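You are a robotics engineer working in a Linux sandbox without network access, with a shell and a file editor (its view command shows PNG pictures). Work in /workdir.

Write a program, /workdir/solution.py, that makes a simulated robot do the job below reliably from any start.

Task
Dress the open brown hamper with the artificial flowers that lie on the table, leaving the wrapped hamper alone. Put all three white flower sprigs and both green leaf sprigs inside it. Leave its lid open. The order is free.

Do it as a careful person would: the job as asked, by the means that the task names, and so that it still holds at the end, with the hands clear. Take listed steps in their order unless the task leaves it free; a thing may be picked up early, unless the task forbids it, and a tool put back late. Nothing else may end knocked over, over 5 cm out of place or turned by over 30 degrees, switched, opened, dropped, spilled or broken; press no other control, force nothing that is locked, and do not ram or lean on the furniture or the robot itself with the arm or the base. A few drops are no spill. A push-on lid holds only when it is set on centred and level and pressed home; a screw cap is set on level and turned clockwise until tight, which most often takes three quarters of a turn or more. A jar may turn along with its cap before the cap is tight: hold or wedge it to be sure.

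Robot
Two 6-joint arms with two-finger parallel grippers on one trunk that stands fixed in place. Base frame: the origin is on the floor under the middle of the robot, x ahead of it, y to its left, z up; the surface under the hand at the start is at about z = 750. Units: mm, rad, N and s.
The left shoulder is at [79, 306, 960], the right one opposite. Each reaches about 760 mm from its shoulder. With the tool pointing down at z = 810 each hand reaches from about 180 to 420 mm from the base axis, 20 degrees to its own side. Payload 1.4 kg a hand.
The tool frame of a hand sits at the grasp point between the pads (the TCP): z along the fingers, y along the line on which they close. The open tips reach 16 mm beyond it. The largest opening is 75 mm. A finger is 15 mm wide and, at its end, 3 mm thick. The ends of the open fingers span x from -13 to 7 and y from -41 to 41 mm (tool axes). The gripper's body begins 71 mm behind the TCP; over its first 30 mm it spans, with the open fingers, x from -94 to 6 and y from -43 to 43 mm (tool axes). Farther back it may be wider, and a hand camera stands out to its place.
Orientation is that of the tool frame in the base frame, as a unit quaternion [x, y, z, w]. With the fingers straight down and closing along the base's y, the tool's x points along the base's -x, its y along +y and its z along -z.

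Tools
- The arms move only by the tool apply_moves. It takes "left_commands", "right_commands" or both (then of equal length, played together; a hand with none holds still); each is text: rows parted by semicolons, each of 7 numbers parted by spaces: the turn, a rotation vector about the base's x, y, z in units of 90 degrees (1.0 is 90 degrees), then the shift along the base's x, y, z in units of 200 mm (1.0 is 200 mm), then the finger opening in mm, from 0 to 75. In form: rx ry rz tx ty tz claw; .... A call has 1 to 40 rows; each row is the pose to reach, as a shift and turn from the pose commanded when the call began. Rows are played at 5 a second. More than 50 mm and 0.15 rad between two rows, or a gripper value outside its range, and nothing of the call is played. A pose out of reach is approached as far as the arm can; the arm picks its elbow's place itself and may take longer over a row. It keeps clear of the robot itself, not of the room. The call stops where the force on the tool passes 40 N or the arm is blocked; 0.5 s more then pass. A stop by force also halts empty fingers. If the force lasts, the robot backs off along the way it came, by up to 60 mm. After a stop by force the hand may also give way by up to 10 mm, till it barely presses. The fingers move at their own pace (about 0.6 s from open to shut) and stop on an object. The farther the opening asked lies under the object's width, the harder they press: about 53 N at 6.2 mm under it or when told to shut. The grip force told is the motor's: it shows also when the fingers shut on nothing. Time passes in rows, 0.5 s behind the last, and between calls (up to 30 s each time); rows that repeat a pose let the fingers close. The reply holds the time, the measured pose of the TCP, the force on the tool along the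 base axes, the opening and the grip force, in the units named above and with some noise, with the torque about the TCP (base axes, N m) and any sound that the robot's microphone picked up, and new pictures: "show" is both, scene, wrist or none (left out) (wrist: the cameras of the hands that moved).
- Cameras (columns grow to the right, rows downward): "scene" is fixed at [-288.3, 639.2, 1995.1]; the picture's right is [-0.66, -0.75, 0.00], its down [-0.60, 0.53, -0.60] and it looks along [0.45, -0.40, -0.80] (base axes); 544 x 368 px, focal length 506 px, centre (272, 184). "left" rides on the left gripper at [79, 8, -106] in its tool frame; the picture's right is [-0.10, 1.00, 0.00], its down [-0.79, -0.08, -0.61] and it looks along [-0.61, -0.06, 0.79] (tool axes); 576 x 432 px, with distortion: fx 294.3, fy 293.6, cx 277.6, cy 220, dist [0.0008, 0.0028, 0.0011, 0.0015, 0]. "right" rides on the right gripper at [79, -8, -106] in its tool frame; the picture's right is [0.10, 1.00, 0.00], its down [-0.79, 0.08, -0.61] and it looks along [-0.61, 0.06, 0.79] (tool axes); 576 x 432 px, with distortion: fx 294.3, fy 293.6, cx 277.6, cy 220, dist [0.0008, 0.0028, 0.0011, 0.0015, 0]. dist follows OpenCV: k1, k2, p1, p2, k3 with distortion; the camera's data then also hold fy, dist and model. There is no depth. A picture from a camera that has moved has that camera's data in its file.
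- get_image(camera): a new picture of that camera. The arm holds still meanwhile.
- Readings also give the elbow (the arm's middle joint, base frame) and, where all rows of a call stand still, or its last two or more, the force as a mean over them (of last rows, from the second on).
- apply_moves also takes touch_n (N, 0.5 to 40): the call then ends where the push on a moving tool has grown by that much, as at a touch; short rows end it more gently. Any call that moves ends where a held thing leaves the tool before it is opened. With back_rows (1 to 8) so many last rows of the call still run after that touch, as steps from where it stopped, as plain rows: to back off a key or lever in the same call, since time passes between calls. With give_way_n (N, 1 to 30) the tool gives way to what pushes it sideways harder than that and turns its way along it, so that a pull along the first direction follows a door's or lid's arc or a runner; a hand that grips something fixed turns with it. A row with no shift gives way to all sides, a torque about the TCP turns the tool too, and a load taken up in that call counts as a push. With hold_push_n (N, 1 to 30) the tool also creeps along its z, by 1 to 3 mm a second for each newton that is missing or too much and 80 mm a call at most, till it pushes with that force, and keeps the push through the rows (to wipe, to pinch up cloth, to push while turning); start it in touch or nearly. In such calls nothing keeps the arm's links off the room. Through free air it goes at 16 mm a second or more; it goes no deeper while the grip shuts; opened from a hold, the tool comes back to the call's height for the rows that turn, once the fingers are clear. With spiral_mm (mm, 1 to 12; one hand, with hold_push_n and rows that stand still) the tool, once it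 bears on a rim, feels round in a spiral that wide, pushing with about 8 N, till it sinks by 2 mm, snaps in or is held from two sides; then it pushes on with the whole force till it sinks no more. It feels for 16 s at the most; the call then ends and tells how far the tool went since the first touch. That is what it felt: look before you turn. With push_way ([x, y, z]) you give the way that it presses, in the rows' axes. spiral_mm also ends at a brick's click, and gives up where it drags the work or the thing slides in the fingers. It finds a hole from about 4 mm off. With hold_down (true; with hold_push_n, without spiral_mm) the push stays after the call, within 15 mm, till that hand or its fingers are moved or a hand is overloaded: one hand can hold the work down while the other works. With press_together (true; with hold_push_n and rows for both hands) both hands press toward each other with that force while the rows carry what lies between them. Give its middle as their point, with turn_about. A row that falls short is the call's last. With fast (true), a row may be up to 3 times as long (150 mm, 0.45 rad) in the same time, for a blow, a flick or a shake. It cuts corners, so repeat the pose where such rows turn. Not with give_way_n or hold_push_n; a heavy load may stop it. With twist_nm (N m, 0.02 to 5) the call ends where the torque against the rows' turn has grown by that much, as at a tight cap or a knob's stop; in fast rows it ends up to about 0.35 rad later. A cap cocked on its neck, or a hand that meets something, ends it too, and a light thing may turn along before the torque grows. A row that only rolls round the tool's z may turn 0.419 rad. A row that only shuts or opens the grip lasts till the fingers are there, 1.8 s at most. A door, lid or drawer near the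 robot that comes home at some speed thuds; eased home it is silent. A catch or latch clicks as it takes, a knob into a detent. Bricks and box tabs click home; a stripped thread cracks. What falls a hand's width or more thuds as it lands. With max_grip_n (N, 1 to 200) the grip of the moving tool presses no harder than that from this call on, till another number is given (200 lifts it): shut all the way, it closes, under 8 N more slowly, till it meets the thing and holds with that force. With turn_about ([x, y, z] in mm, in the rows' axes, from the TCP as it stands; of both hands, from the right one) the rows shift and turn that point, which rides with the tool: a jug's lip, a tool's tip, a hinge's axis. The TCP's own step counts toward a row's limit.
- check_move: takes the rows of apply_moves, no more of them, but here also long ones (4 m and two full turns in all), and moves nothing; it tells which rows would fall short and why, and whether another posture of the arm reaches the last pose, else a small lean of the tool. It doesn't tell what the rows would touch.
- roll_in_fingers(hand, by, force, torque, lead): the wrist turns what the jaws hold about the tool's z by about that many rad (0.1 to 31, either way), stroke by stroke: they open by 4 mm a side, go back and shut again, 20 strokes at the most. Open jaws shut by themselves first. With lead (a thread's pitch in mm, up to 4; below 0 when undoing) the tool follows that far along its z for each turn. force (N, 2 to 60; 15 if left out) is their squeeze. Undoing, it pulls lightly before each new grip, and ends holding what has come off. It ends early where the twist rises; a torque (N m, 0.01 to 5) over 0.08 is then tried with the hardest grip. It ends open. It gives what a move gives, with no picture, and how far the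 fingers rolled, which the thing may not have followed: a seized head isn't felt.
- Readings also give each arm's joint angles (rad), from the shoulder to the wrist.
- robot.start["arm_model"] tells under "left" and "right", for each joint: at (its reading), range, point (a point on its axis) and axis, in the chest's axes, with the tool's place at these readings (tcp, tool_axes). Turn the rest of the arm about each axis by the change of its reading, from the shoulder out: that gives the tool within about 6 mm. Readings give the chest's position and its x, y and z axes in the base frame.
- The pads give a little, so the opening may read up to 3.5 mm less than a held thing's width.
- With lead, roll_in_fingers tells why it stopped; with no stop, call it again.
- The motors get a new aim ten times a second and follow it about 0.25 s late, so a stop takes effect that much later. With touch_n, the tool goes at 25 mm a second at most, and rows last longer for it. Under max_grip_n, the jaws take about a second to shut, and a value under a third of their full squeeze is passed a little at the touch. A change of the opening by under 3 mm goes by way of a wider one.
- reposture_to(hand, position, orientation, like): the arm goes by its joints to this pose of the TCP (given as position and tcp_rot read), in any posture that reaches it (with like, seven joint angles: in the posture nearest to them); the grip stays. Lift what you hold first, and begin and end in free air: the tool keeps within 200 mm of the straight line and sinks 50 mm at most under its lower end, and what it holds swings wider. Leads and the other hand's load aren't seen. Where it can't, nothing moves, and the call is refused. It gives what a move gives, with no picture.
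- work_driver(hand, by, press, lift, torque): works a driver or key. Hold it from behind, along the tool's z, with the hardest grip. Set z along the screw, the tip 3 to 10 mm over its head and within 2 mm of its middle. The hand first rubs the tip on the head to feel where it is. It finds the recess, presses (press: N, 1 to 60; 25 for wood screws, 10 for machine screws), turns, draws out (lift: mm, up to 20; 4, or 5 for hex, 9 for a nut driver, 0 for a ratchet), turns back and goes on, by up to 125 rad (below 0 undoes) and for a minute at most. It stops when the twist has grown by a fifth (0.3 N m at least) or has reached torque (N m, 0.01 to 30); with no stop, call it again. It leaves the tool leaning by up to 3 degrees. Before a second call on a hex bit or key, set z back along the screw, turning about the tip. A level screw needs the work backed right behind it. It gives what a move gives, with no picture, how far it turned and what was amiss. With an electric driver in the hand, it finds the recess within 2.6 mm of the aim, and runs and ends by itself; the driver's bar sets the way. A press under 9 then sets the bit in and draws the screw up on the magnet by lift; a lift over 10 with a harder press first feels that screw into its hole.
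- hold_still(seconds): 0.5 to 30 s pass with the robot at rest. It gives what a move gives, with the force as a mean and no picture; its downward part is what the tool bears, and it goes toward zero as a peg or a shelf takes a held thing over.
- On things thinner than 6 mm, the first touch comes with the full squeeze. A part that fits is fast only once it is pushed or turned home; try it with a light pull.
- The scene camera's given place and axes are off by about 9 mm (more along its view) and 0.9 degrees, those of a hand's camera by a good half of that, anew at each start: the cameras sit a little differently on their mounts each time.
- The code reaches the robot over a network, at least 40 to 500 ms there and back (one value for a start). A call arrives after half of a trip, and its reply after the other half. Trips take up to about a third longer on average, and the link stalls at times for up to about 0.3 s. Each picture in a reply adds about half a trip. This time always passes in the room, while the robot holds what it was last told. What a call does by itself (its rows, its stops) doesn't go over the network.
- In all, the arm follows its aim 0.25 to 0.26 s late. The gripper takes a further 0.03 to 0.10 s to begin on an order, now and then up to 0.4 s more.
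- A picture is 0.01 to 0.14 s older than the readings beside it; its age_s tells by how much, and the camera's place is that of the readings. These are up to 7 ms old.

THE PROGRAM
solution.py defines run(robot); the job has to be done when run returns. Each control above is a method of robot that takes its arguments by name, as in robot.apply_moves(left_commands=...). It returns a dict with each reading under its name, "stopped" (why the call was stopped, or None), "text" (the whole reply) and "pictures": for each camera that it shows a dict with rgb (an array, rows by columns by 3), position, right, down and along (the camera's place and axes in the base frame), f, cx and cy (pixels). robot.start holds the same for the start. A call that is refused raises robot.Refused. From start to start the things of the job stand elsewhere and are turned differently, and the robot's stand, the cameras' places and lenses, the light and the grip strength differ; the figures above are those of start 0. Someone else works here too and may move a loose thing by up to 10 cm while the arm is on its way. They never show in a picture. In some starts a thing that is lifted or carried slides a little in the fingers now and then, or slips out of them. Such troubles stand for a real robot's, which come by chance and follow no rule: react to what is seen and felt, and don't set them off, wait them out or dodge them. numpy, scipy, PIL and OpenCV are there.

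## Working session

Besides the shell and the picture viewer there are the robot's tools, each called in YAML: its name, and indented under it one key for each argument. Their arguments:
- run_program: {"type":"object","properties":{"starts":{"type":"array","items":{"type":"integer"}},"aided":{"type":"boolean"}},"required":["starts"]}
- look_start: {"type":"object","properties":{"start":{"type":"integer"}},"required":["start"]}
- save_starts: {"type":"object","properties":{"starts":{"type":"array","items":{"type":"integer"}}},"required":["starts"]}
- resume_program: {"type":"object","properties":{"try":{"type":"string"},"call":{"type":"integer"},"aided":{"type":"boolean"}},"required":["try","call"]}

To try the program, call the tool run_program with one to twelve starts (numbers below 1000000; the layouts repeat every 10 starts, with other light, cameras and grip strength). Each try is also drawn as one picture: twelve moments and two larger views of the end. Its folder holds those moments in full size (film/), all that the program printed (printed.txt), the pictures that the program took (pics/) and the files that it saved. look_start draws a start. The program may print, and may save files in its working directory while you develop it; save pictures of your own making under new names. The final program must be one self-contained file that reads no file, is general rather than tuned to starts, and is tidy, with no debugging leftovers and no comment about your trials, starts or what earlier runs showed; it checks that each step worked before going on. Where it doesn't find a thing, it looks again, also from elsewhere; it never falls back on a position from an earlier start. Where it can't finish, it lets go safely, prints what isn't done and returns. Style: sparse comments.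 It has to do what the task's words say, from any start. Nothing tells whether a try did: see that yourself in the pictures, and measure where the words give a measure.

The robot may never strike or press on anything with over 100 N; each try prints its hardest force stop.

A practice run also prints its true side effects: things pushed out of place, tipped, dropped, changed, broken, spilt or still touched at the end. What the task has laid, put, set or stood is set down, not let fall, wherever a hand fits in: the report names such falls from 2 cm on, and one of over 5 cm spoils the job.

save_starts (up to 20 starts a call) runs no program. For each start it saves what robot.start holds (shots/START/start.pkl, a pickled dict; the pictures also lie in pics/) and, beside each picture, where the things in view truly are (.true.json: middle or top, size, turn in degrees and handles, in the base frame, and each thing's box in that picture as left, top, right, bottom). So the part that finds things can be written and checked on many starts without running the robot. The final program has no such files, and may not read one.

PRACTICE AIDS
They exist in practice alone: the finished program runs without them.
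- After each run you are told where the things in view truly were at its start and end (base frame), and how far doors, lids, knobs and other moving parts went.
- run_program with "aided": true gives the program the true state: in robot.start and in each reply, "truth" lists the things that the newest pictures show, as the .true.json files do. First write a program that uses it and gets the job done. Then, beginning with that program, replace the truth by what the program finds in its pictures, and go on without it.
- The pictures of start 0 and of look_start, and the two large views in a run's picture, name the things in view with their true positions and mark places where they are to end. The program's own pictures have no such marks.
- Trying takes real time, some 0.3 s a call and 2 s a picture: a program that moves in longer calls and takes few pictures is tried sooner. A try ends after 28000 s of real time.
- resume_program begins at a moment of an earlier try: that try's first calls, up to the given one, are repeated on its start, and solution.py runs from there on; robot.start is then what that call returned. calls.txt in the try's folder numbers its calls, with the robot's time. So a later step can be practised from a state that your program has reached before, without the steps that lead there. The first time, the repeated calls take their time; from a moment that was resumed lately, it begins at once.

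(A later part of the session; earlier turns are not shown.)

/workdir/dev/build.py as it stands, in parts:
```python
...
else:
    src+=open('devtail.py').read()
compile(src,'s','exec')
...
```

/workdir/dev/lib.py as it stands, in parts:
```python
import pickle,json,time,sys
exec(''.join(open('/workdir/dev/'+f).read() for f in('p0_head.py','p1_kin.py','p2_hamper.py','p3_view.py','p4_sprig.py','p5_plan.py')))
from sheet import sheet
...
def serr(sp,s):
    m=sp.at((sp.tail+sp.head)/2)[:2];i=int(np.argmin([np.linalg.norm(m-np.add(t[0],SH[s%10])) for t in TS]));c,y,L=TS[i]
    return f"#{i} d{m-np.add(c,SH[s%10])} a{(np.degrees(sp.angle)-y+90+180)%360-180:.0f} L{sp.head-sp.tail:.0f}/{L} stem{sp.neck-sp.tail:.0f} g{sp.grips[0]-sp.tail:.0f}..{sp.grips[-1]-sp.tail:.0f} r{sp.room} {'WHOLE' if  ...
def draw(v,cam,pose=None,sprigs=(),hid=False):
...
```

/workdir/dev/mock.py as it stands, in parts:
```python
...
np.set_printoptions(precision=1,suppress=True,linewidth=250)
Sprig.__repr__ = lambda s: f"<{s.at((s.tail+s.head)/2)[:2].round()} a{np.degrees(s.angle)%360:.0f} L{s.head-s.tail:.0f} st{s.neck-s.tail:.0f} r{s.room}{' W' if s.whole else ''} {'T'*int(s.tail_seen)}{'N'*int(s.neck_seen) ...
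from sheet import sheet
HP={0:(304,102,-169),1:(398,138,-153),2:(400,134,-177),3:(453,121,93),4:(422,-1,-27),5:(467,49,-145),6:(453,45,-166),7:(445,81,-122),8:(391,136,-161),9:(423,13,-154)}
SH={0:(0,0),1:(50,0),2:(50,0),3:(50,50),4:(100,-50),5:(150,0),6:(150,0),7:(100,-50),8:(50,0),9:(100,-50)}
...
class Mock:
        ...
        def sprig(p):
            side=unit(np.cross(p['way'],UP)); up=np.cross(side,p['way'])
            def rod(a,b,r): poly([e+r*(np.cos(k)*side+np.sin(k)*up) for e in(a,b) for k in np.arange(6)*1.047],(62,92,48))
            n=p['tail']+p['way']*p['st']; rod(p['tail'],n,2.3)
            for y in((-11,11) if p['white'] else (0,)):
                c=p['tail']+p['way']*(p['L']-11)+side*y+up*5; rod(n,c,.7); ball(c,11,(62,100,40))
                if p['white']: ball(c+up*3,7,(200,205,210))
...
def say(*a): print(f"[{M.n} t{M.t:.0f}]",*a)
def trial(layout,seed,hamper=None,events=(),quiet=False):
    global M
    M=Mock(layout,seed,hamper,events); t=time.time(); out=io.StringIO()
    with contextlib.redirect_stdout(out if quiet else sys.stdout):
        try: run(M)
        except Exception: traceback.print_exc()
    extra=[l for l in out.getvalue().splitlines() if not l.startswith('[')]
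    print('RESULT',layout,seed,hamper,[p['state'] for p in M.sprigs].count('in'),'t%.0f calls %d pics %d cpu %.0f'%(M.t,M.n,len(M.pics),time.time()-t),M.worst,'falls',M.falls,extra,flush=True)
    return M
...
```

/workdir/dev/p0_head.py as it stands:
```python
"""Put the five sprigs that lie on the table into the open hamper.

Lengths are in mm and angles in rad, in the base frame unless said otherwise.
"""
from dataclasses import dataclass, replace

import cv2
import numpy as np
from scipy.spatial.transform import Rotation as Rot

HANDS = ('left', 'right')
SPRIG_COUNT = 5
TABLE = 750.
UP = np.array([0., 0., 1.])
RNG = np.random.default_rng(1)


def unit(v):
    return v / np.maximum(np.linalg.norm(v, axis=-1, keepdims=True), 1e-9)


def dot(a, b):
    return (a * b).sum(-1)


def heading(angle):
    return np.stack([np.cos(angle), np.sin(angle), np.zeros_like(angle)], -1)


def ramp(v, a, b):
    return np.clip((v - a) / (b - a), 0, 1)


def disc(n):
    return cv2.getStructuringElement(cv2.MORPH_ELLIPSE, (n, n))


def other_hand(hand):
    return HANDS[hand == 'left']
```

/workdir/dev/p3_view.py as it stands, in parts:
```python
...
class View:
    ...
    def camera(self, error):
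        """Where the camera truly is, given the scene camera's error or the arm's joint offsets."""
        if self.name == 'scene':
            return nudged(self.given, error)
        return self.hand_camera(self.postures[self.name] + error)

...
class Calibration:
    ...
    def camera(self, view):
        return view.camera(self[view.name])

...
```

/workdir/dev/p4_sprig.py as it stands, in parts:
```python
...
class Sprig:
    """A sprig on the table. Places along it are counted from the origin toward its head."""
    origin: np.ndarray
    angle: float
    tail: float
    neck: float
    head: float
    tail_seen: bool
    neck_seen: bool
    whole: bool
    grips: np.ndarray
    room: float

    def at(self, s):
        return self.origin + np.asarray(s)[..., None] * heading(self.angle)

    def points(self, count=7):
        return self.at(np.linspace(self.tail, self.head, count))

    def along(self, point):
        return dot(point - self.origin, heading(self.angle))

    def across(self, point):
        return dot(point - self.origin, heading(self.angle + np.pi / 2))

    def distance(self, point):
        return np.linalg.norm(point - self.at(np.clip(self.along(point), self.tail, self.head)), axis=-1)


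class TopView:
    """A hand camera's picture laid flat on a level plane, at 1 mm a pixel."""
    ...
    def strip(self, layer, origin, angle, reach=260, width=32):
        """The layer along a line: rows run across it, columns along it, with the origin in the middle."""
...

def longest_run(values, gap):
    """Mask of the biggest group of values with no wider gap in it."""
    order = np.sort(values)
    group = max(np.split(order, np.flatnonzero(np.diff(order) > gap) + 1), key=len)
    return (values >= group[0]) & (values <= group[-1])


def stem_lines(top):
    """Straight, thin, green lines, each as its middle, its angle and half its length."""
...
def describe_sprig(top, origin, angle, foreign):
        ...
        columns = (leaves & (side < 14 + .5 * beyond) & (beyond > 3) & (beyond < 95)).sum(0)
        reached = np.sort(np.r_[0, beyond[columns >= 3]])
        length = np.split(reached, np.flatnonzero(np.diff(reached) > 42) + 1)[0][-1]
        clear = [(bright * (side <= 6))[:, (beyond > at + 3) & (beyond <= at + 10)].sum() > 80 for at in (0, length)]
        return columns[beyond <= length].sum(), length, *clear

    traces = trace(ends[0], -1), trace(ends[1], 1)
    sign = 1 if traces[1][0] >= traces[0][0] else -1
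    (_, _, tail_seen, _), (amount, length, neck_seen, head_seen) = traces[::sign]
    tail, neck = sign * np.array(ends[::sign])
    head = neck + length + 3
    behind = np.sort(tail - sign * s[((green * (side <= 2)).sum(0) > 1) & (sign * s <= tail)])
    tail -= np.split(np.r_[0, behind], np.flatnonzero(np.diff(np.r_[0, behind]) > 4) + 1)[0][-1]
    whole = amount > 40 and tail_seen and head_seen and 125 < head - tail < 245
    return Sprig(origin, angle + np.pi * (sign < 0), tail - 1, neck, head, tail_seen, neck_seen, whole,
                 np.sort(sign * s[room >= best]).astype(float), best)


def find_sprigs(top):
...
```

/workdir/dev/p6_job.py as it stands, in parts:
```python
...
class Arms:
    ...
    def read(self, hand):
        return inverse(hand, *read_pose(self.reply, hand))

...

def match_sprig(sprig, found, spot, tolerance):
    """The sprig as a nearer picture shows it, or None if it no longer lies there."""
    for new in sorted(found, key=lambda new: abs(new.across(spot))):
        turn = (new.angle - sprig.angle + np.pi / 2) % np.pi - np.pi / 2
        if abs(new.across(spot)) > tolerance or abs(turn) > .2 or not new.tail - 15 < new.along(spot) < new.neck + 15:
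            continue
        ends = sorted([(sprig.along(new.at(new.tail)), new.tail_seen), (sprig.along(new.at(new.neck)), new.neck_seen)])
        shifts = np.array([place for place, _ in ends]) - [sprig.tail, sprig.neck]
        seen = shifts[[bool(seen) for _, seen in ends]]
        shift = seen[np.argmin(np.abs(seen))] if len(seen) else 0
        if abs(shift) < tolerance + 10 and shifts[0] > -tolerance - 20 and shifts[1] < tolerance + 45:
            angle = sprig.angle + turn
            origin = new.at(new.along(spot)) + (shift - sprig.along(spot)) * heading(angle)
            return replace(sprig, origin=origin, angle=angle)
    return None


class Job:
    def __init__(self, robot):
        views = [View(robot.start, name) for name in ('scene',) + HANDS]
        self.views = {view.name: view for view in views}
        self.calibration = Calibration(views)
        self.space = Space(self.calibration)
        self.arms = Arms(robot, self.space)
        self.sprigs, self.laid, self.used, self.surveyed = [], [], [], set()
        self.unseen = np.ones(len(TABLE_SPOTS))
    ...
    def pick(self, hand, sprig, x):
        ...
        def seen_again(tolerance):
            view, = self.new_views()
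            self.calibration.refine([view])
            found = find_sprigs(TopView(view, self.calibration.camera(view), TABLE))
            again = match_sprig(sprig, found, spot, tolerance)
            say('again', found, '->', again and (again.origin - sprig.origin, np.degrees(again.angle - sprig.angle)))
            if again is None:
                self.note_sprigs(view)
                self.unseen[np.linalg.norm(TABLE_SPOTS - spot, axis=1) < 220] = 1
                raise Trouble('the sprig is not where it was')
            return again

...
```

```bash
cd /workdir/dev; python3 - <<'EOF'
s=open('p4_sprig.py').read()
s=s.replace('''    tail_seen: bool
    neck_seen: bool
    whole: bool
    grips: np.ndarray
    room: float
''','''    whole: bool
    grips: np.ndarray
    room: float
    pattern: np.ndarray
''')
s=s.replace('''

def longest_run(''','''
    def pattern(self, origin, angle):
        """The green along a line, blurred; not a number where the table is hidden."""
        green = cv2.GaussianBlur(self.strip(self.green, origin, angle), (0, 0), 2.5)
        return np.where(self.strip(self.bright | self.green, origin, angle) > .5, green, np.nan)


def longest_run(''')
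s=s.replace("(_, _, tail_seen, _), (amount, length, neck_seen, head_seen) = traces[::sign]","(_, _, tail_seen, _), (amount, length, _, head_seen) = traces[::sign]")
s=s.replace('''    return Sprig(origin, angle + np.pi * (sign < 0), tail - 1, neck, head, tail_seen, neck_seen, whole,
                 np.sort(sign * s[room >= best]).astype(float), best)
''','''    angle += np.pi * (sign < 0)
    grips = np.sort(sign * s[room >= best]).astype(float)
    return Sprig(origin, angle, tail - 1, neck, head, whole, grips, best, top.pattern(origin, angle))
''')
s=s.rstrip('\n')+'''


def match_sprig(sprig, top, spot, tolerance):
    """The sprig as a nearer picture of the spot shows it, or None if it no longer lies there."""
    shifts = np.arange(-80, 81, 2)
    for middle, angle, _ in stem_lines(top):
        turn = (angle - sprig.angle + np.pi / 2) % np.pi - np.pi / 2
        way = heading(sprig.angle + turn)
        foot = middle + dot(spot - middle, way) * way
        if abs(turn) > .2 or np.linalg.norm((foot - spot)[:2]) > tolerance:
            continue
        origin = foot - sprig.along(spot) * way
        pattern = top.pattern(origin, sprig.angle + turn)
        moved = np.array([np.roll(pattern, -shift, 1) for shift in shifts])
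        misfit = np.nansum((moved - sprig.pattern) ** 2, (1, 2)) / (np.nansum(moved ** 2 + sprig.pattern ** 2, (1, 2)) + 1)
        best = np.argmin(misfit + .1 * (shifts / 80) ** 2 + .0005 * np.abs(shifts))
        say('match', shifts[best], '%.2f' % misfit[best], (misfit[::8] * 100).round())
        if abs(shifts[best]) < tolerance + 10 and misfit[best] < .5:
            return replace(sprig, origin=origin + shifts[best] * way, angle=sprig.angle + turn)
    return None
'''
open('p4_sprig.py','w').write(s)
s=open('p6_job.py').read()
a=s.index("def match_sprig"); b=s.index("class Job")
s=s[:a]+s[b:]
s=s.replace('''            found = find_sprigs(TopView(view, self.calibration.camera(view), TABLE))
            again = match_sprig(sprig, found, spot, tolerance)
            say('again', found, '->', again and (again.origin - sprig.origin, np.degrees(again.angle - sprig.angle)))
''','''            again = match_sprig(sprig, TopView(view, self.calibration.camera(view), TABLE), spot, tolerance)
            say('again', again and (again.origin - sprig.origin, round(np.degrees(again.angle - sprig.angle))))
''')
open('p6_job.py','w').write(s)
for f in('mock.py','devtail.py'):
    s=open(f).read()
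    s=s.replace(" {'T'*int(s.tail_seen)}{'N'*int(s.neck_seen)}>",">")
    s=s.replace("    global M\n","    global M,RNG\n    RNG=np.random.default_rng(seed)\n")
    open(f,'w').write(s)
s=open('lib.py').read()
s=s.replace(" {'T'*int(sp.tail_seen)}{'N'*int(sp.neck_seen)}","").replace("from sheet import sheet","from sheet import sheet\nsay=print")
s=s.replace("exec(''.join(open('/workdir/dev/'+f).read() for f in('p0_head.py','p1_kin.py','p2_hamper.py','p3_view.py','p4_sprig.py','p5_plan.py')))","import glob\nexec('\\n\\n'.join(open(f).read() for f in sorted(glob.glob('/workdir/dev/p[0-9]_*.py'))))")
open('lib.py','w').write(s)
EOF
python3 build.py; export OMP_NUM_THREADS=1 OPENBLAS_NUM_THREADS=1; (python3 mock.py 0 1 2 3 4 > /tmp/m1.txt 2>&1 &  python3 mock.py 5 6 7 8 9 > /tmp/m2.txt 2>&1; wait); cat /tmp/m1.txt /tmp/m2.txt | cut -c1-400;  python3 mock.py 3 | grep match
```

```text
1212 lines
RESULT 0 0 None 5 t273 calls 74 pics 42 cpu 19 {'joint': 9, 'hamper': (11, 12), 'organiser': (-3, 21), 'wrapped': (32, 1), 'tin': (34, 66), 'jar': (115, 66), 'arms': (176, 33)} falls [0, 0, 2, 2, 3] ['5 of 5 sprigs are in the hamper']
RESULT 1 1 None 5 t270 calls 72 pics 42 cpu 20 {'joint': 9, 'hamper': (10, 68), 'organiser': (43, 37), 'wrapped': (52, 64), 'tin': (41, 64), 'jar': (128, 63), 'arms': (208, 3)} falls [5, 5, 3, 8, 7] ['5 of 5 sprigs are in the hamper']
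RESULT 2 2 None 5 t268 calls 73 pics 44 cpu 21 {'joint': 9, 'hamper': (0, 1), 'organiser': (-7, 34), 'wrapped': (38, 64), 'tin': (43, 63), 'jar': (129, 63), 'arms': (130, 4)} falls [7, 1, 0, 3, 3] ['5 of 5 sprigs are in the hamper']
RESULT 3 3 None 5 t349 calls 89 pics 42 cpu 21 {'joint': 9, 'hamper': (10, 34), 'organiser': (14, 61), 'wrapped': (44, 79), 'tin': (34, 80), 'jar': (123, 80), 'arms': (113, 7)} falls [6, 10, 2, 3, 7] ['5 of 5 sprigs are in the hamper']
RESULT 4 4 None 5 t266 calls 73 pics 42 cpu 20 {'joint': 9, 'hamper': (13, 69), 'organiser': (-15, 63), 'wrapped': (25, 22), 'tin': (43, 35), 'jar': (129, 34), 'arms': (284, 2)} falls [1, 1, 1, 4, 6] ['5 of 5 sprigs are in the hamper']
RESULT 5 5 None 5 t345 calls 90 pics 54 cpu 25 {'joint': 9, 'hamper': (11, 69), 'organiser': (-5, 33), 'wrapped': (40, 12), 'tin': (43, 64), 'jar': (129, 64), 'arms': (276, 9)} falls [1, 2, 7, 5, 9] ['5 of 5 sprigs are in the hamper']
RESULT 6 6 None 5 t296 calls 81 pics 48 cpu 23 {'joint': 9, 'hamper': (12, 41), 'organiser': (19, 54), 'wrapped': (40, 37), 'tin': (43, 36), 'jar': (129, 36), 'arms': (209, 3)} falls [4, 2, 6, 1, 3] ['5 of 5 sprigs are in the hamper']
RESULT 7 7 None 5 t292 calls 78 pics 42 cpu 20 {'joint': 9, 'hamper': (10, 42), 'organiser': (22, 41), 'wrapped': (35, 54), 'tin': (43, 69), 'jar': (129, 69), 'arms': (294, 3)} falls [4, 6, 2, 0, 1] ['5 of 5 sprigs are in the hamper']
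RESULT 8 8 None 5 t266 calls 71 pics 42 cpu 20 {'joint': 9, 'hamper': (9, 32), 'organiser': (-3, 38), 'wrapped': (37, 63), 'tin': (43, 62), 'jar': (129, 62), 'arms': (182, 3)} falls [6, 0, 0, 7, 7] ['5 of 5 sprigs are in the hamper']
RESULT 9 9 None 4 t342 calls 88 pics 67 cpu 33 {'joint': 9, 'hamper': (16, 45), 'organiser': (0, 52), 'wrapped': (35, 23), 'tin': (113, 9), 'jar': (191, 9), 'arms': (219, 86)} falls [1, 1, 1, 0] ['4 of 5 sprigs are in the hamper']
[11 t54] match -2 0.01 [56. 50. 45. 38. 24.  4. 33. 45. 51. 57. 63.]
[12 t56] match 0 0.10 [55. 47. 41. 36. 23. 10. 26. 40. 44. 44. 48.]
[30 t136] match 0 0.02 [55. 49. 42. 36. 25.  2. 27. 34. 29. 36. 43.]
[31 t138] match 0 0.02 [48. 44. 39. 37. 28.  2. 27. 36. 31. 37. 44.]
[47 t204] match 2 0.02 [71. 68. 64. 54. 36.  3. 30. 50. 59. 65. 70.]
[48 t206] match 0 0.04 [71. 66. 61. 51. 27.  4. 24. 44. 54. 60. 64.]
[60 t248] match -2 0.08 [62. 56. 50. 43. 25.  9. 25. 30. 36. 43. 51.]
[61 t250] match 0 0.12 [63. 58. 51. 45. 29. 12. 21. 28. 34. 40. 47.]
[75 t299] match 2 0.01 [38. 36. 33. 33. 23.  1. 17. 34. 36. 37. 42.]
[76 t301] match 2 0.01 [40. 38. 36. 36. 23.  2. 16. 27. 22. 23. 26.]
```

run_program:
  starts: [1,2,3,4]

```text
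start 1: the program crashed; ended at 2 s after 1 calls; force stops 0; side effects: none; picture: runs/005_start1/film.png
truly, at the start (base frame, mm): white flower sprig middle [428.0, 400.0, 757.0], turned 48.0 degrees; brown hamper middle [398.0, 138.0, 812.0], turned -153.0 degrees; white flower sprig middle [450.0, 352.0, 755.0], turned -90.0 degrees; white flower sprig middle [390.0, -252.0, 757.0], turned -3.0 degrees; leaf sprig middle [406.0, -150.0, 755.0], turned -90.0 degrees; leaf sprig middle [469.0, -289.0, 756.0], turned 4.0 degrees; tea tin lid middle [545.0, -470.0, 857.0], turned -90.0 degrees; tea tin middle [545.0, -470.0, 806.0], turned -90.0 degrees; large brocade gift tub middle [654.0, -308.0, 900.0], turned 7.0 degrees; lemon tart box middle [653.0, -254.0, 887.0], turned 5.0 degrees; sponge middle [570.0, 560.0, 766.0]; prayer mat case middle [655.0, -161.0, 954.0], turned 21.0 degrees; lid middle [545.0, -555.0, 849.0], turned -90.0 degrees; orange marmalade jar middle [545.0, -555.0, 801.0], turned -90.0 degrees; small brocade gift tub middle [734.0, -316.0, 908.0], turned 8.0 degrees; shrink film middle [726.0, -211.0, 903.0]
truly, at the end (base frame, mm): white flower sprig middle [428.0, 400.0, 757.0], turned 48.0 degrees; brown hamper middle [398.0, 138.0, 812.0], turned -153.0 degrees; white flower sprig middle [450.0, 352.0, 755.0], turned -90.0 degrees; white flower sprig middle [390.0, -252.0, 757.0], turned -3.0 degrees; leaf sprig middle [406.0, -150.0, 755.0], turned -90.0 degrees; leaf sprig middle [469.0, -289.0, 756.0], turned 4.0 degrees; tea tin lid middle [545.0, -470.0, 857.0], turned -90.0 degrees; tea tin middle [545.0, -470.0, 806.0], turned -90.0 degrees; large brocade gift tub middle [654.0, -308.0, 900.0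], turned 7.0 degrees; lemon tart box middle [653.0, -254.0, 887.0], turned 5.0 degrees; sponge middle [570.0, 560.0, 766.0]; prayer mat case middle [655.0, -161.0, 954.0], turned 21.0 degrees; lid middle [545.0, -555.0, 849.0], turned -90.0 degrees; orange marmalade jar middle [545.0, -555.0, 801.0], turned -90.0 degrees; small brocade gift tub middle [734.0, -316.0, 908.0], turned 8.0 degrees; shrink film middle [726.0, -211.0, 903.0]
cost -16.3
cpu 1.747728267
Traceback (most recent call last):
  File "solution.py", line 1209, in run
    _run(REC)
    ~~~~^^^^^
  File "solution.py", line 1184, in run
    Job(robot).work()
    ~~~~~~~~~~~~~~~^^
  File "solution.py", line 1172, in work
    sprig = self.find_next()
  File "solution.py", line 1038, in find_next
    found = self.look_at(target)
  File "solution.py", line 1028, in look_at
    self.survey_hamper(HANDS[int(target.origin[1] < self.space.hamper[1])])
    ~~~~~~~~~~~~~~~~~~^^^^^^^^^^^^^^^^^^^^^^^^^^^^^^^^^^^^^^^^^^^^^^^^^^^^^
  File "solution.py", line 1006, in survey_hamper
    self.look(outline, np.ones(len(outline)), [hand])
    ~~~~~~~~~^^^^^^^^^^^^^^^^^^^^^^^^^^^^^^^^^^^^^^^^
  File "solution.py", line 997, in look
    self.arms.travel(hand, posture, LOOK_OPENING, show='both')
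    ~~~~~~~~~~~~~~~~^^^^^^^^^^^^^^^^^^^^^^^^^^^^^^^^^^^^^^^^^^
  File "solution.py", line 895, in travel
    self.park(other_hand(hand))
    ~~~~~~~~~^^^^^^^^^^^^^^^^^^
  File "solution.py", line 916, in park
    self.travel(hand, PARKED[hand], max(LOOK_OPENING, self.reply[hand + '_grip_width']))
    ~~~~~~~~~~~^^^^^^^^^^^^^^^^^^^^^^^^^^^^^^^^^^^^^^^^^^^^^^^^^^^^^^^^^^^^^^^^^^^^^^^^^
  File "solution.py", line 900, in travel
    arrived = self.follow(hand, path, opening, show=show)
  File "solution.py", line 884, in follow
    return all(self.send(hand, part, opening, show=show if part is parts[-1] else 'none', **options) for part in parts)
  File "solution.py", line 884, in <genexpr>
    return all(self.send(hand, part, opening, show=show if part is parts[-1] else 'none', **options) for part in parts)
               ~~~~~~~~~^^^^^^^^^^^^^^^^^^^^^^^^^^^^^^^^^^^^^^^^^^^^^^^^^^^^^^^^^^^^^^^^^^^^^^^^^^^^
  File "solution.py", line 872, in send
    self.reply = self.robot.apply_moves(**{hand + '_commands': text}, **options)
                 ~~~~~~~~~~~~~~~~~~~~~~^^^^^^^^^^^^^^^^^^^^^^^^^^^^^^^^^^^^^^^^^
  File "solution.py", line 1199, in g
    out = f(**k); s.log.append((n, k, out)); s.t = out.get('time', s.t)
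Refused: 75.1 is not a number from 0 to 75

start 2: the program ran to its end; ended at 410 s after 102 calls; force stops 0; side effects: none; picture: runs/005_start2/film.png
truly, at the start (base frame, mm): white flower sprig middle [428.0, 400.0, 757.0], turned 48.0 degrees; brown hamper middle [400.0, 134.0, 812.0], turned -177.0 degrees; white flower sprig middle [450.0, 352.0, 755.0], turned -90.0 degrees; white flower sprig middle [390.0, -252.0, 757.0], turned -3.0 degrees; leaf sprig middle [406.0, -150.0, 755.0], turned -90.0 degrees; leaf sprig middle [469.0, -289.0, 756.0], turned 4.0 degrees; brown hamper lid middle [534.0, 141.0, 971.0], turned to 110.0 degrees (shut 0.0, open 110.0); tea tin lid middle [545.0, -470.0, 857.0], turned -90.0 degrees; tea tin middle [545.0, -470.0, 806.0], turned -90.0 degrees; large brocade gift tub middle [654.0, -308.0, 900.0], turned 7.0 degrees; lemon tart box middle [653.0, -254.0, 887.0], turned 5.0 degrees; lid middle [545.0, -555.0, 849.0], turned -90.0 degrees; prayer mat case middle [655.0, -161.0, 954.0], turned 21.0 degrees; orange marmalade jar middle [545.0, -555.0, 801.0], turned -90.0 degrees; glue stick middle [650.0, 390.0, 1009.0], turned -90.0 degrees; shrink film middle [726.0, -211.0, 903.0]
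truly, at the end (base frame, mm): white flower sprig middle [393.0, 136.0, 766.0], turned 19.0 degrees; brown hamper middle [400.0, 134.0, 812.0], turned -177.0 degrees; white flower sprig middle [415.0, 169.0, 762.0], turned -34.0 degrees; white flower sprig middle [441.0, 163.0, 764.0], turned -20.0 degrees; leaf sprig middle [409.0, 123.0, 774.0], turned 149.0 degrees; tea tin lid middle [545.0, -470.0, 857.0], turned -90.0 degrees; lid middle [545.0, -555.0, 849.0], turned -90.0 degrees; tea tin middle [545.0, -470.0, 806.0], turned -90.0 degrees; orange marmalade jar middle [545.0, -555.0, 801.0], turned -90.0 degrees; lid middle [545.0, -640.0, 842.0], turned -90.0 degrees
truly, parts that move: brown hamper lid turns from 0 (shut) to 110 (open) degrees: 110 at the start, 110 to 110 on the way, 110 at the end; packed hamper lid turns from 0 (shut) to 110 (open) degrees: 109.5 at the start, 109.5 to 109.5 on the way, 109.5 at the end
4.6])]
[78 t292] found []
[78 t292] look left gain 0.06 cost -0.8
[81 t303] hamper [403.4 126.4 181.7] share 0.90 [array([-1.4,  0.1, -1.9,  0.2,  0.7,  0.6]), array([-1.7,  0.6,  0.1,  0.9,  1.3, -4.6])]
[81 t303] found []
[81 t303] look left gain 0.05 cost -0.6
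[82 t309] hamper [403.  126.8 181.5] share 0.87 [array([-1.4,  0.1, -1.9,  0.3,  0.6,  0.7]), array([-1.7,  0.6,  0.1,  0.9,  1.3, -4.6])]
[82 t309] found []
[82 t309] look right gain 0.06 cost -0.8
[85 t321] hamper [403.1 126.8 181.4] share 0.83 [array([-1.4,  0.1, -1.9,  0.3,  0.6,  0.8]), array([-1.7,  0.6,  0.1,  0.9,  1.3, -4.6])]
[85 t321] found []
[85 t321] look right gain 0.02 cost -0.0
[85 t321] look right gain 0.19 cost -3.5
[86 t326] hamper [403.2 126.5 181.3] share 0.91 [array([-1.4,  0.1, -1.9,  0.3,  0.6,  0.8]), array([-1.7,  0.6,  0.1,  1.1,  1.3, -4.7])]
[86 t326] found []
[86 t326] look left gain 0.19 cost -3.6
[88 t337] hamper [403.  124.7 181.5] share 0.91 [array([-1.4,  0.1, -1.9,  0.2,  0.7,  0.8]), array([-1.7,  0.6,  0.1,  1. ,  1.2, -4.7])]
[88 t337] found []
[88 t337] look right gain 0.11 cost -1.8
[90 t349] hamper [403.5 125.3 181.5] share 0.90 [array([-1.4,  0.1, -2. ,  0.2,  0.8,  0.8]), array([-1.7,  0.6,  0.1,  1. ,  1.2, -4.7])]
[90 t349] found []
[90 t349] look left gain 0.09 cost -1.5
[92 t361] hamper [402.8 127.7 181.2] share 0.86 [array([-1.6, -0. , -1.8,  0.3,  0.6,  0.8]), array([-1.7,  0.6,  0.1,  1.1,  1.2, -4.7])]
[92 t361] found []
[92 t361] look right gain 0.08 cost -1.1
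[94 t370] hamper [403.1 127.6 181.3] share 0.93 [array([-1.5, -0. , -1.8,  0.3,  0.6,  0.7]), array([-1.7,  0.6,  0.1,  0.8,  1.1, -4.8])]
[94 t370] found []
[94 t370] look left gain 0.06 cost -1.0
[96 t378] hamper [402.7 127.5 181.4] share 0.90 [array([-1.5, -0. , -1.8,  0.3,  0.6,  0.7]), array([-1.7,  0.6,  0.1,  0.8,  1.1, -4.8])]
[96 t378] found []
[96 t378] look right gain 0.10 cost -1.4
[98 t388] hamper [402.7 126.8 181.4] share 0.91 [array([-1.6, -0. , -1.8,  0.3,  0.5,  0.7]), array([-1.7,  0.6,  0.1,  0.6,  1.4, -4.8])]
[98 t388] found []
[98 t388] look right gain 0.03 cost -0.4
[99 t392] hamper [403.1 126.9 181.4] share 0.90 [array([-1.6, -0. , -1.8,  0.3,  0.5,  0.7]), array([-1.7,  0.6,  0.1,  0.5,  1.4, -4.8])]
[99 t392] found []
[99 t392] look left gain 0.03 cost -0.3
[101 t404] hamper [403.7 125.  181.4] share 0.90 [array([-1.4,  0. , -1.7,  0.4,  0.2,  1.1]), array([-1.7,  0.6,  0.1,  0.5,  1.3, -4.8])]
[101 t404] found []
2 of 5 sprigs are in the hamper
cpu 34.118520131

start 3: the program crashed; ended at 2 s after 1 calls; force stops 0; side effects: none; picture: runs/005_start3/film.png
truly, at the start (base frame, mm): white flower sprig middle [428.0, 450.0, 757.0], turned 48.0 degrees; brown hamper middle [453.0, 121.0, 812.0], turned 93.0 degrees; white flower sprig middle [450.0, 402.0, 755.0], turned -90.0 degrees; white flower sprig middle [390.0, -202.0, 757.0], turned -3.0 degrees; leaf sprig middle [406.0, -100.0, 755.0], turned -90.0 degrees; leaf sprig middle [469.0, -239.0, 756.0], turned 4.0 degrees; tea tin lid middle [545.0, -420.0, 857.0], turned -90.0 degrees; tea tin middle [545.0, -420.0, 806.0], turned -90.0 degrees; lid middle [545.0, -505.0, 849.0], turned -90.0 degrees; large brocade gift tub middle [654.0, -258.0, 900.0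], turned 7.0 degrees; orange marmalade jar middle [545.0, -505.0, 801.0], turned -90.0 degrees; lemon tart box middle [653.0, -204.0, 887.0], turned 5.0 degrees; brown hamper lid middle [460.0, -13.0, 971.0], turned to 110.0 degrees (shut 0.0, open 110.0); glue stick middle [650.0, 440.0, 1009.0], turned -90.0 degrees; prayer mat case middle [655.0, -111.0, 954.0], turned 21.0 degrees; lid middle [545.0, -590.0, 842.0], turned -90.0 degrees
truly, at the end (base frame, mm): white flower sprig middle [428.0, 450.0, 757.0], turned 48.0 degrees; brown hamper middle [453.0, 121.0, 812.0], turned 93.0 degrees; white flower sprig middle [450.0, 402.0, 755.0], turned -90.0 degrees; white flower sprig middle [390.0, -202.0, 757.0], turned -3.0 degrees; leaf sprig middle [406.0, -100.0, 755.0], turned -90.0 degrees; leaf sprig middle [469.0, -239.0, 756.0], turned 4.0 degrees; tea tin lid middle [545.0, -420.0, 857.0], turned -90.0 degrees; tea tin middle [545.0, -420.0, 806.0], turned -90.0 degrees; lid middle [545.0, -505.0, 849.0], turned -90.0 degrees; large brocade gift tub middle [654.0, -258.0, 900.0], turned 7.0 degrees; orange marmalade jar middle [545.0, -505.0, 801.0], turned -90.0 degrees; lemon tart box middle [653.0, -204.0, 887.0], turned 5.0 degrees; brown hamper lid middle [460.0, -13.0, 971.0], turned to 110.0 degrees (shut 0.0, open 110.0); glue stick middle [650.0, 440.0, 1009.0], turned -90.0 degrees; prayer mat case middle [655.0, -111.0, 954.0], turned 21.0 degrees; lid middle [545.0, -590.0, 842.0], turned -90.0 degrees
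truly, parts that move: brown hamper lid turns from 0 (shut) to 110 (open) degrees: 110 at the start, 110 to 110 on the way, 110 at the end
cost -16.7
cpu 1.871683442
Traceback (most recent call last):
  File "solution.py", line 1209, in run
    _run(REC)
    ~~~~^^^^^
  File "solution.py", line 1184, in run
    Job(robot).work()
    ~~~~~~~~~~~~~~~^^
  File "solution.py", line 1172, in work
    sprig = self.find_next()
  File "solution.py", line 1038, in find_next
    found = self.look_at(target)
  File "solution.py", line 1028, in look_at
    self.survey_hamper(HANDS[int(target.origin[1] < self.space.hamper[1])])
    ~~~~~~~~~~~~~~~~~~^^^^^^^^^^^^^^^^^^^^^^^^^^^^^^^^^^^^^^^^^^^^^^^^^^^^^
  File "solution.py", line 1006, in survey_hamper
    self.look(outline, np.ones(len(outline)), [hand])
    ~~~~~~~~~^^^^^^^^^^^^^^^^^^^^^^^^^^^^^^^^^^^^^^^^
  File "solution.py", line 997, in look
    self.arms.travel(hand, posture, LOOK_OPENING, show='both')
    ~~~~~~~~~~~~~~~~^^^^^^^^^^^^^^^^^^^^^^^^^^^^^^^^^^^^^^^^^^
  File "solution.py", line 895, in travel
    self.park(other_hand(hand))
    ~~~~~~~~~^^^^^^^^^^^^^^^^^^
  File "solution.py", line 916, in park
    self.travel(hand, PARKED[hand], max(LOOK_OPENING, self.reply[hand + '_grip_width']))
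    ~~~~~~~~~~~^^^^^^^^^^^^^^^^^^^^^^^^^^^^^^^^^^^^^^^^^^^^^^^^^^^^^^^^^^^^^^^^^^^^^^^^^
  File "solution.py", line 900, in travel
    arrived = self.follow(hand, path, opening, show=show)
  File "solution.py", line 884, in follow
    return all(self.send(hand, part, opening, show=show if part is parts[-1] else 'none', **options) for part in parts)
  File "solution.py", line 884, in <genexpr>
    return all(self.send(hand, part, opening, show=show if part is parts[-1] else 'none', **options) for part in parts)
               ~~~~~~~~~^^^^^^^^^^^^^^^^^^^^^^^^^^^^^^^^^^^^^^^^^^^^^^^^^^^^^^^^^^^^^^^^^^^^^^^^^^^^
  File "solution.py", line 872, in send
    self.reply = self.robot.apply_moves(**{hand + '_commands': text}, **options)
                 ~~~~~~~~~~~~~~~~~~~~~~^^^^^^^^^^^^^^^^^^^^^^^^^^^^^^^^^^^^^^^^^
  File "solution.py", line 1199, in g
    out = f(**k); s.log.append((n, k, out)); s.t = out.get('time', s.t)
Refused: 75.1 is not a number from 0 to 75

start 4: the program ran to its end; ended at 266 s after 71 calls; force stops 0; side effects: none; picture: runs/005_start4/film.png
truly, at the start (base frame, mm): white flower sprig middle [478.0, 350.0, 757.0], turned 48.0 degrees; brown hamper middle [422.0, -1.0, 812.0], turned -27.0 degrees; white flower sprig middle [500.0, 302.0, 755.0], turned -90.0 degrees; white flower sprig middle [440.0, -302.0, 757.0], turned -3.0 degrees; leaf sprig middle [456.0, -200.0, 755.0], turned -90.0 degrees; leaf sprig middle [519.0, -339.0, 756.0], turned 4.0 degrees; brown hamper lid middle [303.0, 60.0, 971.0], turned to 110.0 degrees (shut 0.0, open 110.0); tape dispenser middle [695.0, 275.0, 895.0], turned -90.0 degrees; tea tin lid middle [595.0, -520.0, 857.0], turned -90.0 degrees; lemon tart box middle [703.0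, -304.0, 887.0], turned 5.0 degrees; tea tin middle [595.0, -520.0, 806.0], turned -90.0 degrees; prayer mat case middle [705.0, -211.0, 954.0], turned 21.0 degrees; sponge middle [620.0, 510.0, 766.0]; lid middle [595.0, -605.0, 849.0], turned -90.0 degrees; orange marmalade jar middle [595.0, -605.0, 801.0], turned -90.0 degrees; shrink film middle [776.0, -261.0, 903.0]
truly, at the end (base frame, mm): white flower sprig middle [416.0, -3.0, 765.0], turned 145.0 degrees; brown hamper middle [422.0, -1.0, 812.0], turned -27.0 degrees; white flower sprig middle [406.0, 28.0, 773.0], turned -32.0 degrees; white flower sprig middle [436.0, 9.0, 764.0], turned -8.0 degrees; leaf sprig middle [443.0, -21.0, 762.0], turned -20.0 degrees; leaf sprig middle [390.0, 15.0, 763.0], turned 139.0 degrees; brown hamper lid middle [303.0, 60.0, 971.0], turned to 110.0 degrees (shut 0.0, open 110.0)
truly, parts that move: brown hamper lid turns from 0 (shut) to 110 (open) degrees: 110 at the start, 110 to 110 on the way, 110 at the end; packed hamper lid turns from 0 (shut) to 110 (open) degrees: 109.5 at the start, 109.5 to 109.5 on the way, 109.5 at the end
41 t146] look left gain 0.93 cost -18.1
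[44 t161] hamper [426.7   4.7 -25.9] share 0.94 [array([ 0.4,  1.6,  0.4, -0.1,  2.3, -0.5]), array([ 1.3, -0.2,  0.2, -2.9, -0.7, -1.1])]
[44 t161] found [<[528. 310.] a181 L95 st87 r22>]
[44 t161] look left gain 0.93 cost -17.1
[45 t167] hamper [426.6   5.5 -25.9] share 0.92 [array([ 0.5,  1.4,  0.3,  0. ,  1.7, -0.2]), array([ 1.4, -0.3,  0.2, -2.9, -0.7, -1. ])]
[45 t167] found [<[482. 366.] a319 L188 st128 r22 W>, <[501. 316.] a182 L158 st119 r22 W>]
[45 t167] transfer left <[482. 366.] a319 L188 st128 r22 W> [82.7  0.7 -4.2  3.4  3.2] cost 2.5 [-0.  26.3]
[46 t173] match -4 0.02 [82. 78. 68. 56. 49.  9. 54. 59. 71. 77. 82.]
[46 t173] again (array([-6.7, -1.5,  0. ]), 0)
[47 t176] match 2 0.06 [84. 79. 72. 60. 50.  9. 43. 53. 64. 73. 77.]
[47 t176] again (array([ 0.3, -2.7,  0. ]), 0)
[47 t176] low [ 2.   2.6 30.6] offset 1.5
[48 t178] pressed [ 2.7  1.  -7.8] [2.5 1.  6.2] [5.5, 0.3, 2.3]
[49 t180] grip 2.7 [-1.4 -0.  -2.3]
[50 t182] place [-12.9  -4.1  -9.7   0.5  -1.    0.8   2.3] cost 1.5 crowding 0.25
[52 t192] hamper [423.3   7.7 -25.6] share 0.92 [array([ 0.5,  0.4,  0.5,  1. ,  2.6, -0.6]), array([ 1.8, -0.3,  0.4, -2.9, -0.7, -0.9])]
[52 t192] place [-12.9  -4.4  -9.7   0.5  -1.1   0.8   1.3] cost 1.4 crowding 0.24
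[54 t200] down [ 1.1 -3.4  2.2] [ 1.2 -3.2  2.3] [-0.8, 0.2, 2.3] None
[56 t206] look left gain 0.98 cost -18.6
[58 t215] hamper [424.    7.7 -25.6] share 0.91 [array([ 0.5,  0.4,  0.5,  1. ,  2.6, -0.6]), array([ 1.8, -0.3,  0.4, -2.9, -0.7, -0.9])]
[58 t215] found [<[495. 319.] a181 L158 st124 r22 W>]
[58 t215] transfer left <[495. 319.] a181 L158 st124 r22 W> [79.9  1.4 -1.5  3.3  3.8] cost 2.5 [-0.  23.2]
[59 t223] match 0 0.03 [65. 55. 43. 32. 24.  3. 22. 22. 32. 41. 52.]
[59 t223] again (array([ 0.1, -4.4,  0. ]), 0)
[60 t226] match 0 0.04 [64. 56. 44. 33. 24.  4. 22. 22. 31. 41. 51.]
[60 t226] again (array([ 0., -1.,  0.]), 0)
[60 t226] low [-0.3  2.8 29.7] offset 1.5
[61 t228] pressed [ 6.1  0.9 -4.2] [5.7 0.8 9.9] [-3.3, 1.8, 5.4]
[62 t229] grip 2.7 [ 6.8  0.6 -1.5]
[63 t232] place [-32.2  27.7  -3.4   0.9   1.2   7.8   6.4] cost 1.4 crowding 0.31
[65 t242] hamper [422.8   8.6 -25.5] share 0.93 [array([ 0.5,  0.1,  0.6,  1.3,  2.9, -0.7]), array([ 1.9, -0.3,  0.4, -2.9, -0.7, -0.9])]
[65 t242] place [-32.6  27.7  -3.    0.9   1.2   8.1   4.8] cost 1.2 crowding 0.31
[67 t250] down [ 2.2 -2.4 10.1] [ 2.1 -2.2 10.2] [-4.6, 4.9, 4.7] None
5 of 5 sprigs are in the hamper
cpu 17.806544947
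```

```bash
cd /workdir; grep -v "hamper \[\|match" runs/005_start2/printed.txt | cut -c1-330 | head -75
```

```text
[0 t0] found [<[441. 388.] a321 L156 st107 r22>, <[455. 343.] a180 L141 st109 r22>]
[0 t0] found [<[ 471. -308.] a273 L185 st127 r22>, <[ 388. -248.] a268 L177 st135 r22 W>, <[ 391. -147.] a177 L201 st125 r22>]
[0 t0] look right gain 0.83 cost -16.0
[4 t17] found [<[ 447. -154.] a181 L61 st49 r22>]
[4 t17] look right gain 0.91 cost -17.6
[6 t26] found [<[ 463. -295.] a274 L215 st155 r22 W>, <[ 382. -253.] a269 L177 st134 r22 W>, <[ 387. -154.] a178 L186 st121 r22>]
[6 t26] transfer right <[ 382. -253.] a269 L177 st134 r22 W> [61.8  1.5 16.5  0.3  3.2] cost 1.7 [-0.  12.5]
[7 t32] again (array([-2.5,  0.1,  0. ]), -1)
[8 t34] again (array([-0.,  0.,  0.]), 0)
[8 t34] low [ 0.4  0.2 28.8] offset -0.5
[9 t37] pressed [ 2.1 -0.1 -5.4] [ 2.  -0.2  8.7] [-2.0, 0.7, 8.6]
[10 t38] grip 2.6 [-2.2 -0.8 -3.1]
[11 t41] place [-17.1 -17.3  -9.7   1.9   1.  -19.6   7.2] cost 1.1 crowding 0.06
[13 t52] place [-13.2 -17.3  -9.7   1.9   0.2 -17.9   8.1] cost 1.1 crowding 0.13
[15 t56] STOP stopped in row 2 (right hand): the force on the tool changed by as much as was asked; the commanded pose now lies on the row's line, as far along as the tool got
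[15 t56] down [  0.4  -1.8 127.6] [0. 0. 0.] [0.7, 1.2, 0.3] stopped in row 2 (right hand): the force on the tool changed by as much as was asked; the commanded pose now lies on the row's line, as far along as the tool got
the hand met something in the hamper; looking again
[16 t58] look left gain 0.80 cost -15.6
[19 t75] found []
[19 t75] look left gain 0.94 cost -18.3
[20 t82] found [<[436. 405.] a317 L175 st125 r22 W>, <[458. 352.] a178 L151 st121 r22 W>]
[20 t82] transfer left <[436. 405.] a317 L175 st125 r22 W> [69.7  0.8 -9.4  4.1  0. ] cost 1.4 [-0. -0.]
[22 t92] again (array([ 2.9, -5.6,  0. ]), -1)
[23 t95] again (array([ 5.3, -3.2,  0. ]), 0)
[23 t95] low [-0.9  7.1 31.6] offset 2.0
[24 t97] pressed [-0.7  1.   9.8] [-0.   0.9 23.6] [-4.1, -1.6, 12.9]
[25 t98] grip 2.6 [-9.4 -9.2  1. ]
[26 t101] place [  4.5 -17.7  -0.9   0.2   0.    0.2   0.2] cost 0.0 crowding -0.00
[28 t109] place [  5.4 -17.7  -0.9   0.2   0.    0.    0. ] cost 0.0 crowding -0.00
[30 t118] down [ 3.4 -3.1 10.3] [ 3.4 -3.  10.1] [-1.7, 0.9, 8.4] None
[32 t123] look left gain 1.00 cost -19.8
[33 t126] found [<[461. 336.] a172 L149 st120 r22 W>]
[33 t126] transfer left <[461. 336.] a172 L149 st120 r22 W> [86.2  1.5 14.5 -4.5  5.1] cost 1.7 [8.8 5.7]
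[35 t134] again (array([ 6. , -0.7,  0. ]), 0)
[36 t137] again (array([0. , 0.4, 0. ]), 0)
[36 t137] low [ 1.9  1.1 32.1] offset 1.0
[37 t139] pressed [2.1 0.8 3.1] [ 2.4  0.9 16.9] [-4.0, -0.5, 12.4]
[38 t141] grip 2.4 [3.4 9.2 0.1]
[39 t143] place [-25.6 -34.8 -20.7   1.4   1.5  -9.7   1.9] cost 0.2 crowding 0.03
[40 t149] place [-27.2 -34.8 -20.8   1.4   1.5 -10.5   0.3] cost 0.2 crowding 0.03
[42 t158] down [13.4 -8.4 15.4] [13.2 -7.7 14.8] [-1.0, -0.1, 9.6] None
[44 t163] look right gain 0.98 cost -19.0
[47 t177] found [<[ 461. -304.] a273 L222 st160 r22 W>, <[ 399. -162.] a179 L167 st124 r22 W>]
[47 t177] transfer right <[ 399. -162.] a179 L167 st124 r22 W> [71.5  1.  18.8  1.   7.9] cost 3.0 [-0.   2.1]
[48 t183] again (array([2.1, 3.9, 0. ]), 0)
[49 t186] again (array([ 2. , -0.3,  0. ]), 0)
[49 t186] low [-3.   0.8 29.2] offset 0.5
[50 t188] pressed [ 4.1  3.1 -3.6] [ 3.8  3.1 10.5] [-2.4, -1.9, 8.6]
[51 t190] grip 2.4 [ 4.3 -0.3 -2.5]
[52 t192] place [-20.2 -24.4 -12.5   1.1  -0.1 -19.5   8. ] cost 1.7 crowding 0.07
[54 t202] place [-18.  -24.4 -12.6   1.1  -0.2 -17.9   7.1] cost 1.6 crowding 0.08
[56 t206] STOP stopped in row 2 (right hand): the force on the tool changed by as much as was asked; the commanded pose now lies on the row's line, as far along as the tool got
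[56 t206] down [  0.2   0.6 135.7] [0. 0. 0.] [-1.2, -3.4, -1.0] stopped in row 2 (right hand): the force on the tool changed by as much as was asked; the commanded pose now lies on the row's line, as far along as the tool got
the hand met something in the hamper; looking again
[57 t207] look right gain 0.99 cost -19.2
[59 t217] found [<[ 466. -301.] a273 L215 st158 r22 W>]
[59 t217] transfer right <[ 466. -301.] a273 L215 st158 r22 W> [61.4  0.8 -7.6  8.3  0.2] cost 4.6 [-0.  21.4]
[61 t227] again (array([-1.8, -4. ,  0. ]), -1)
[62 t230] again (array([-0.1, -0. ,  0. ]), 0)
[62 t230] low [ 5.4 -1.1 34.2] offset 1.5
[63 t232] pressed [ 0.5 -0.2 -3.4] [ 0.4 -0.2 10.6] [-3.1, 0.3, 7.8]
[64 t233] grip 2.6 [ 0.7  0.2 -2.8]
[65 t236] place [-34.3  -0.4  14.7   1.6   2.5 -25.6   7.3] cost 2.5 crowding 0.27
[67 t247] place [-34.3  -0.4  14.7   1.6   2.5 -25.6   7.4] cost 2.4 crowding 0.27
[69 t250] STOP stopped in row 2 (right hand): the force on the tool changed by as much as was asked; the commanded pose now lies on the row's line, as far along as the tool got
[69 t250] down [ -0.1  -1.1 135.5] [0. 0. 0.] [-2.8, -4.7, -1.2] stopped in row 2 (right hand): the force on the tool changed by as much as was asked; the commanded pose now lies on the row's line, as far along as the tool got
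the hand met something in the hamper; looking again
[70 t252] look left gain 0.17 cost -3.0
[73 t269] found []
[73 t269] look left gain 0.16 cost -2.7
[75 t279] found []
[75 t279] look right gain 0.15 cost -2.9
[78 t292] found []
[78 t292] look left gain 0.06 cost -0.8
[81 t303] found []
```

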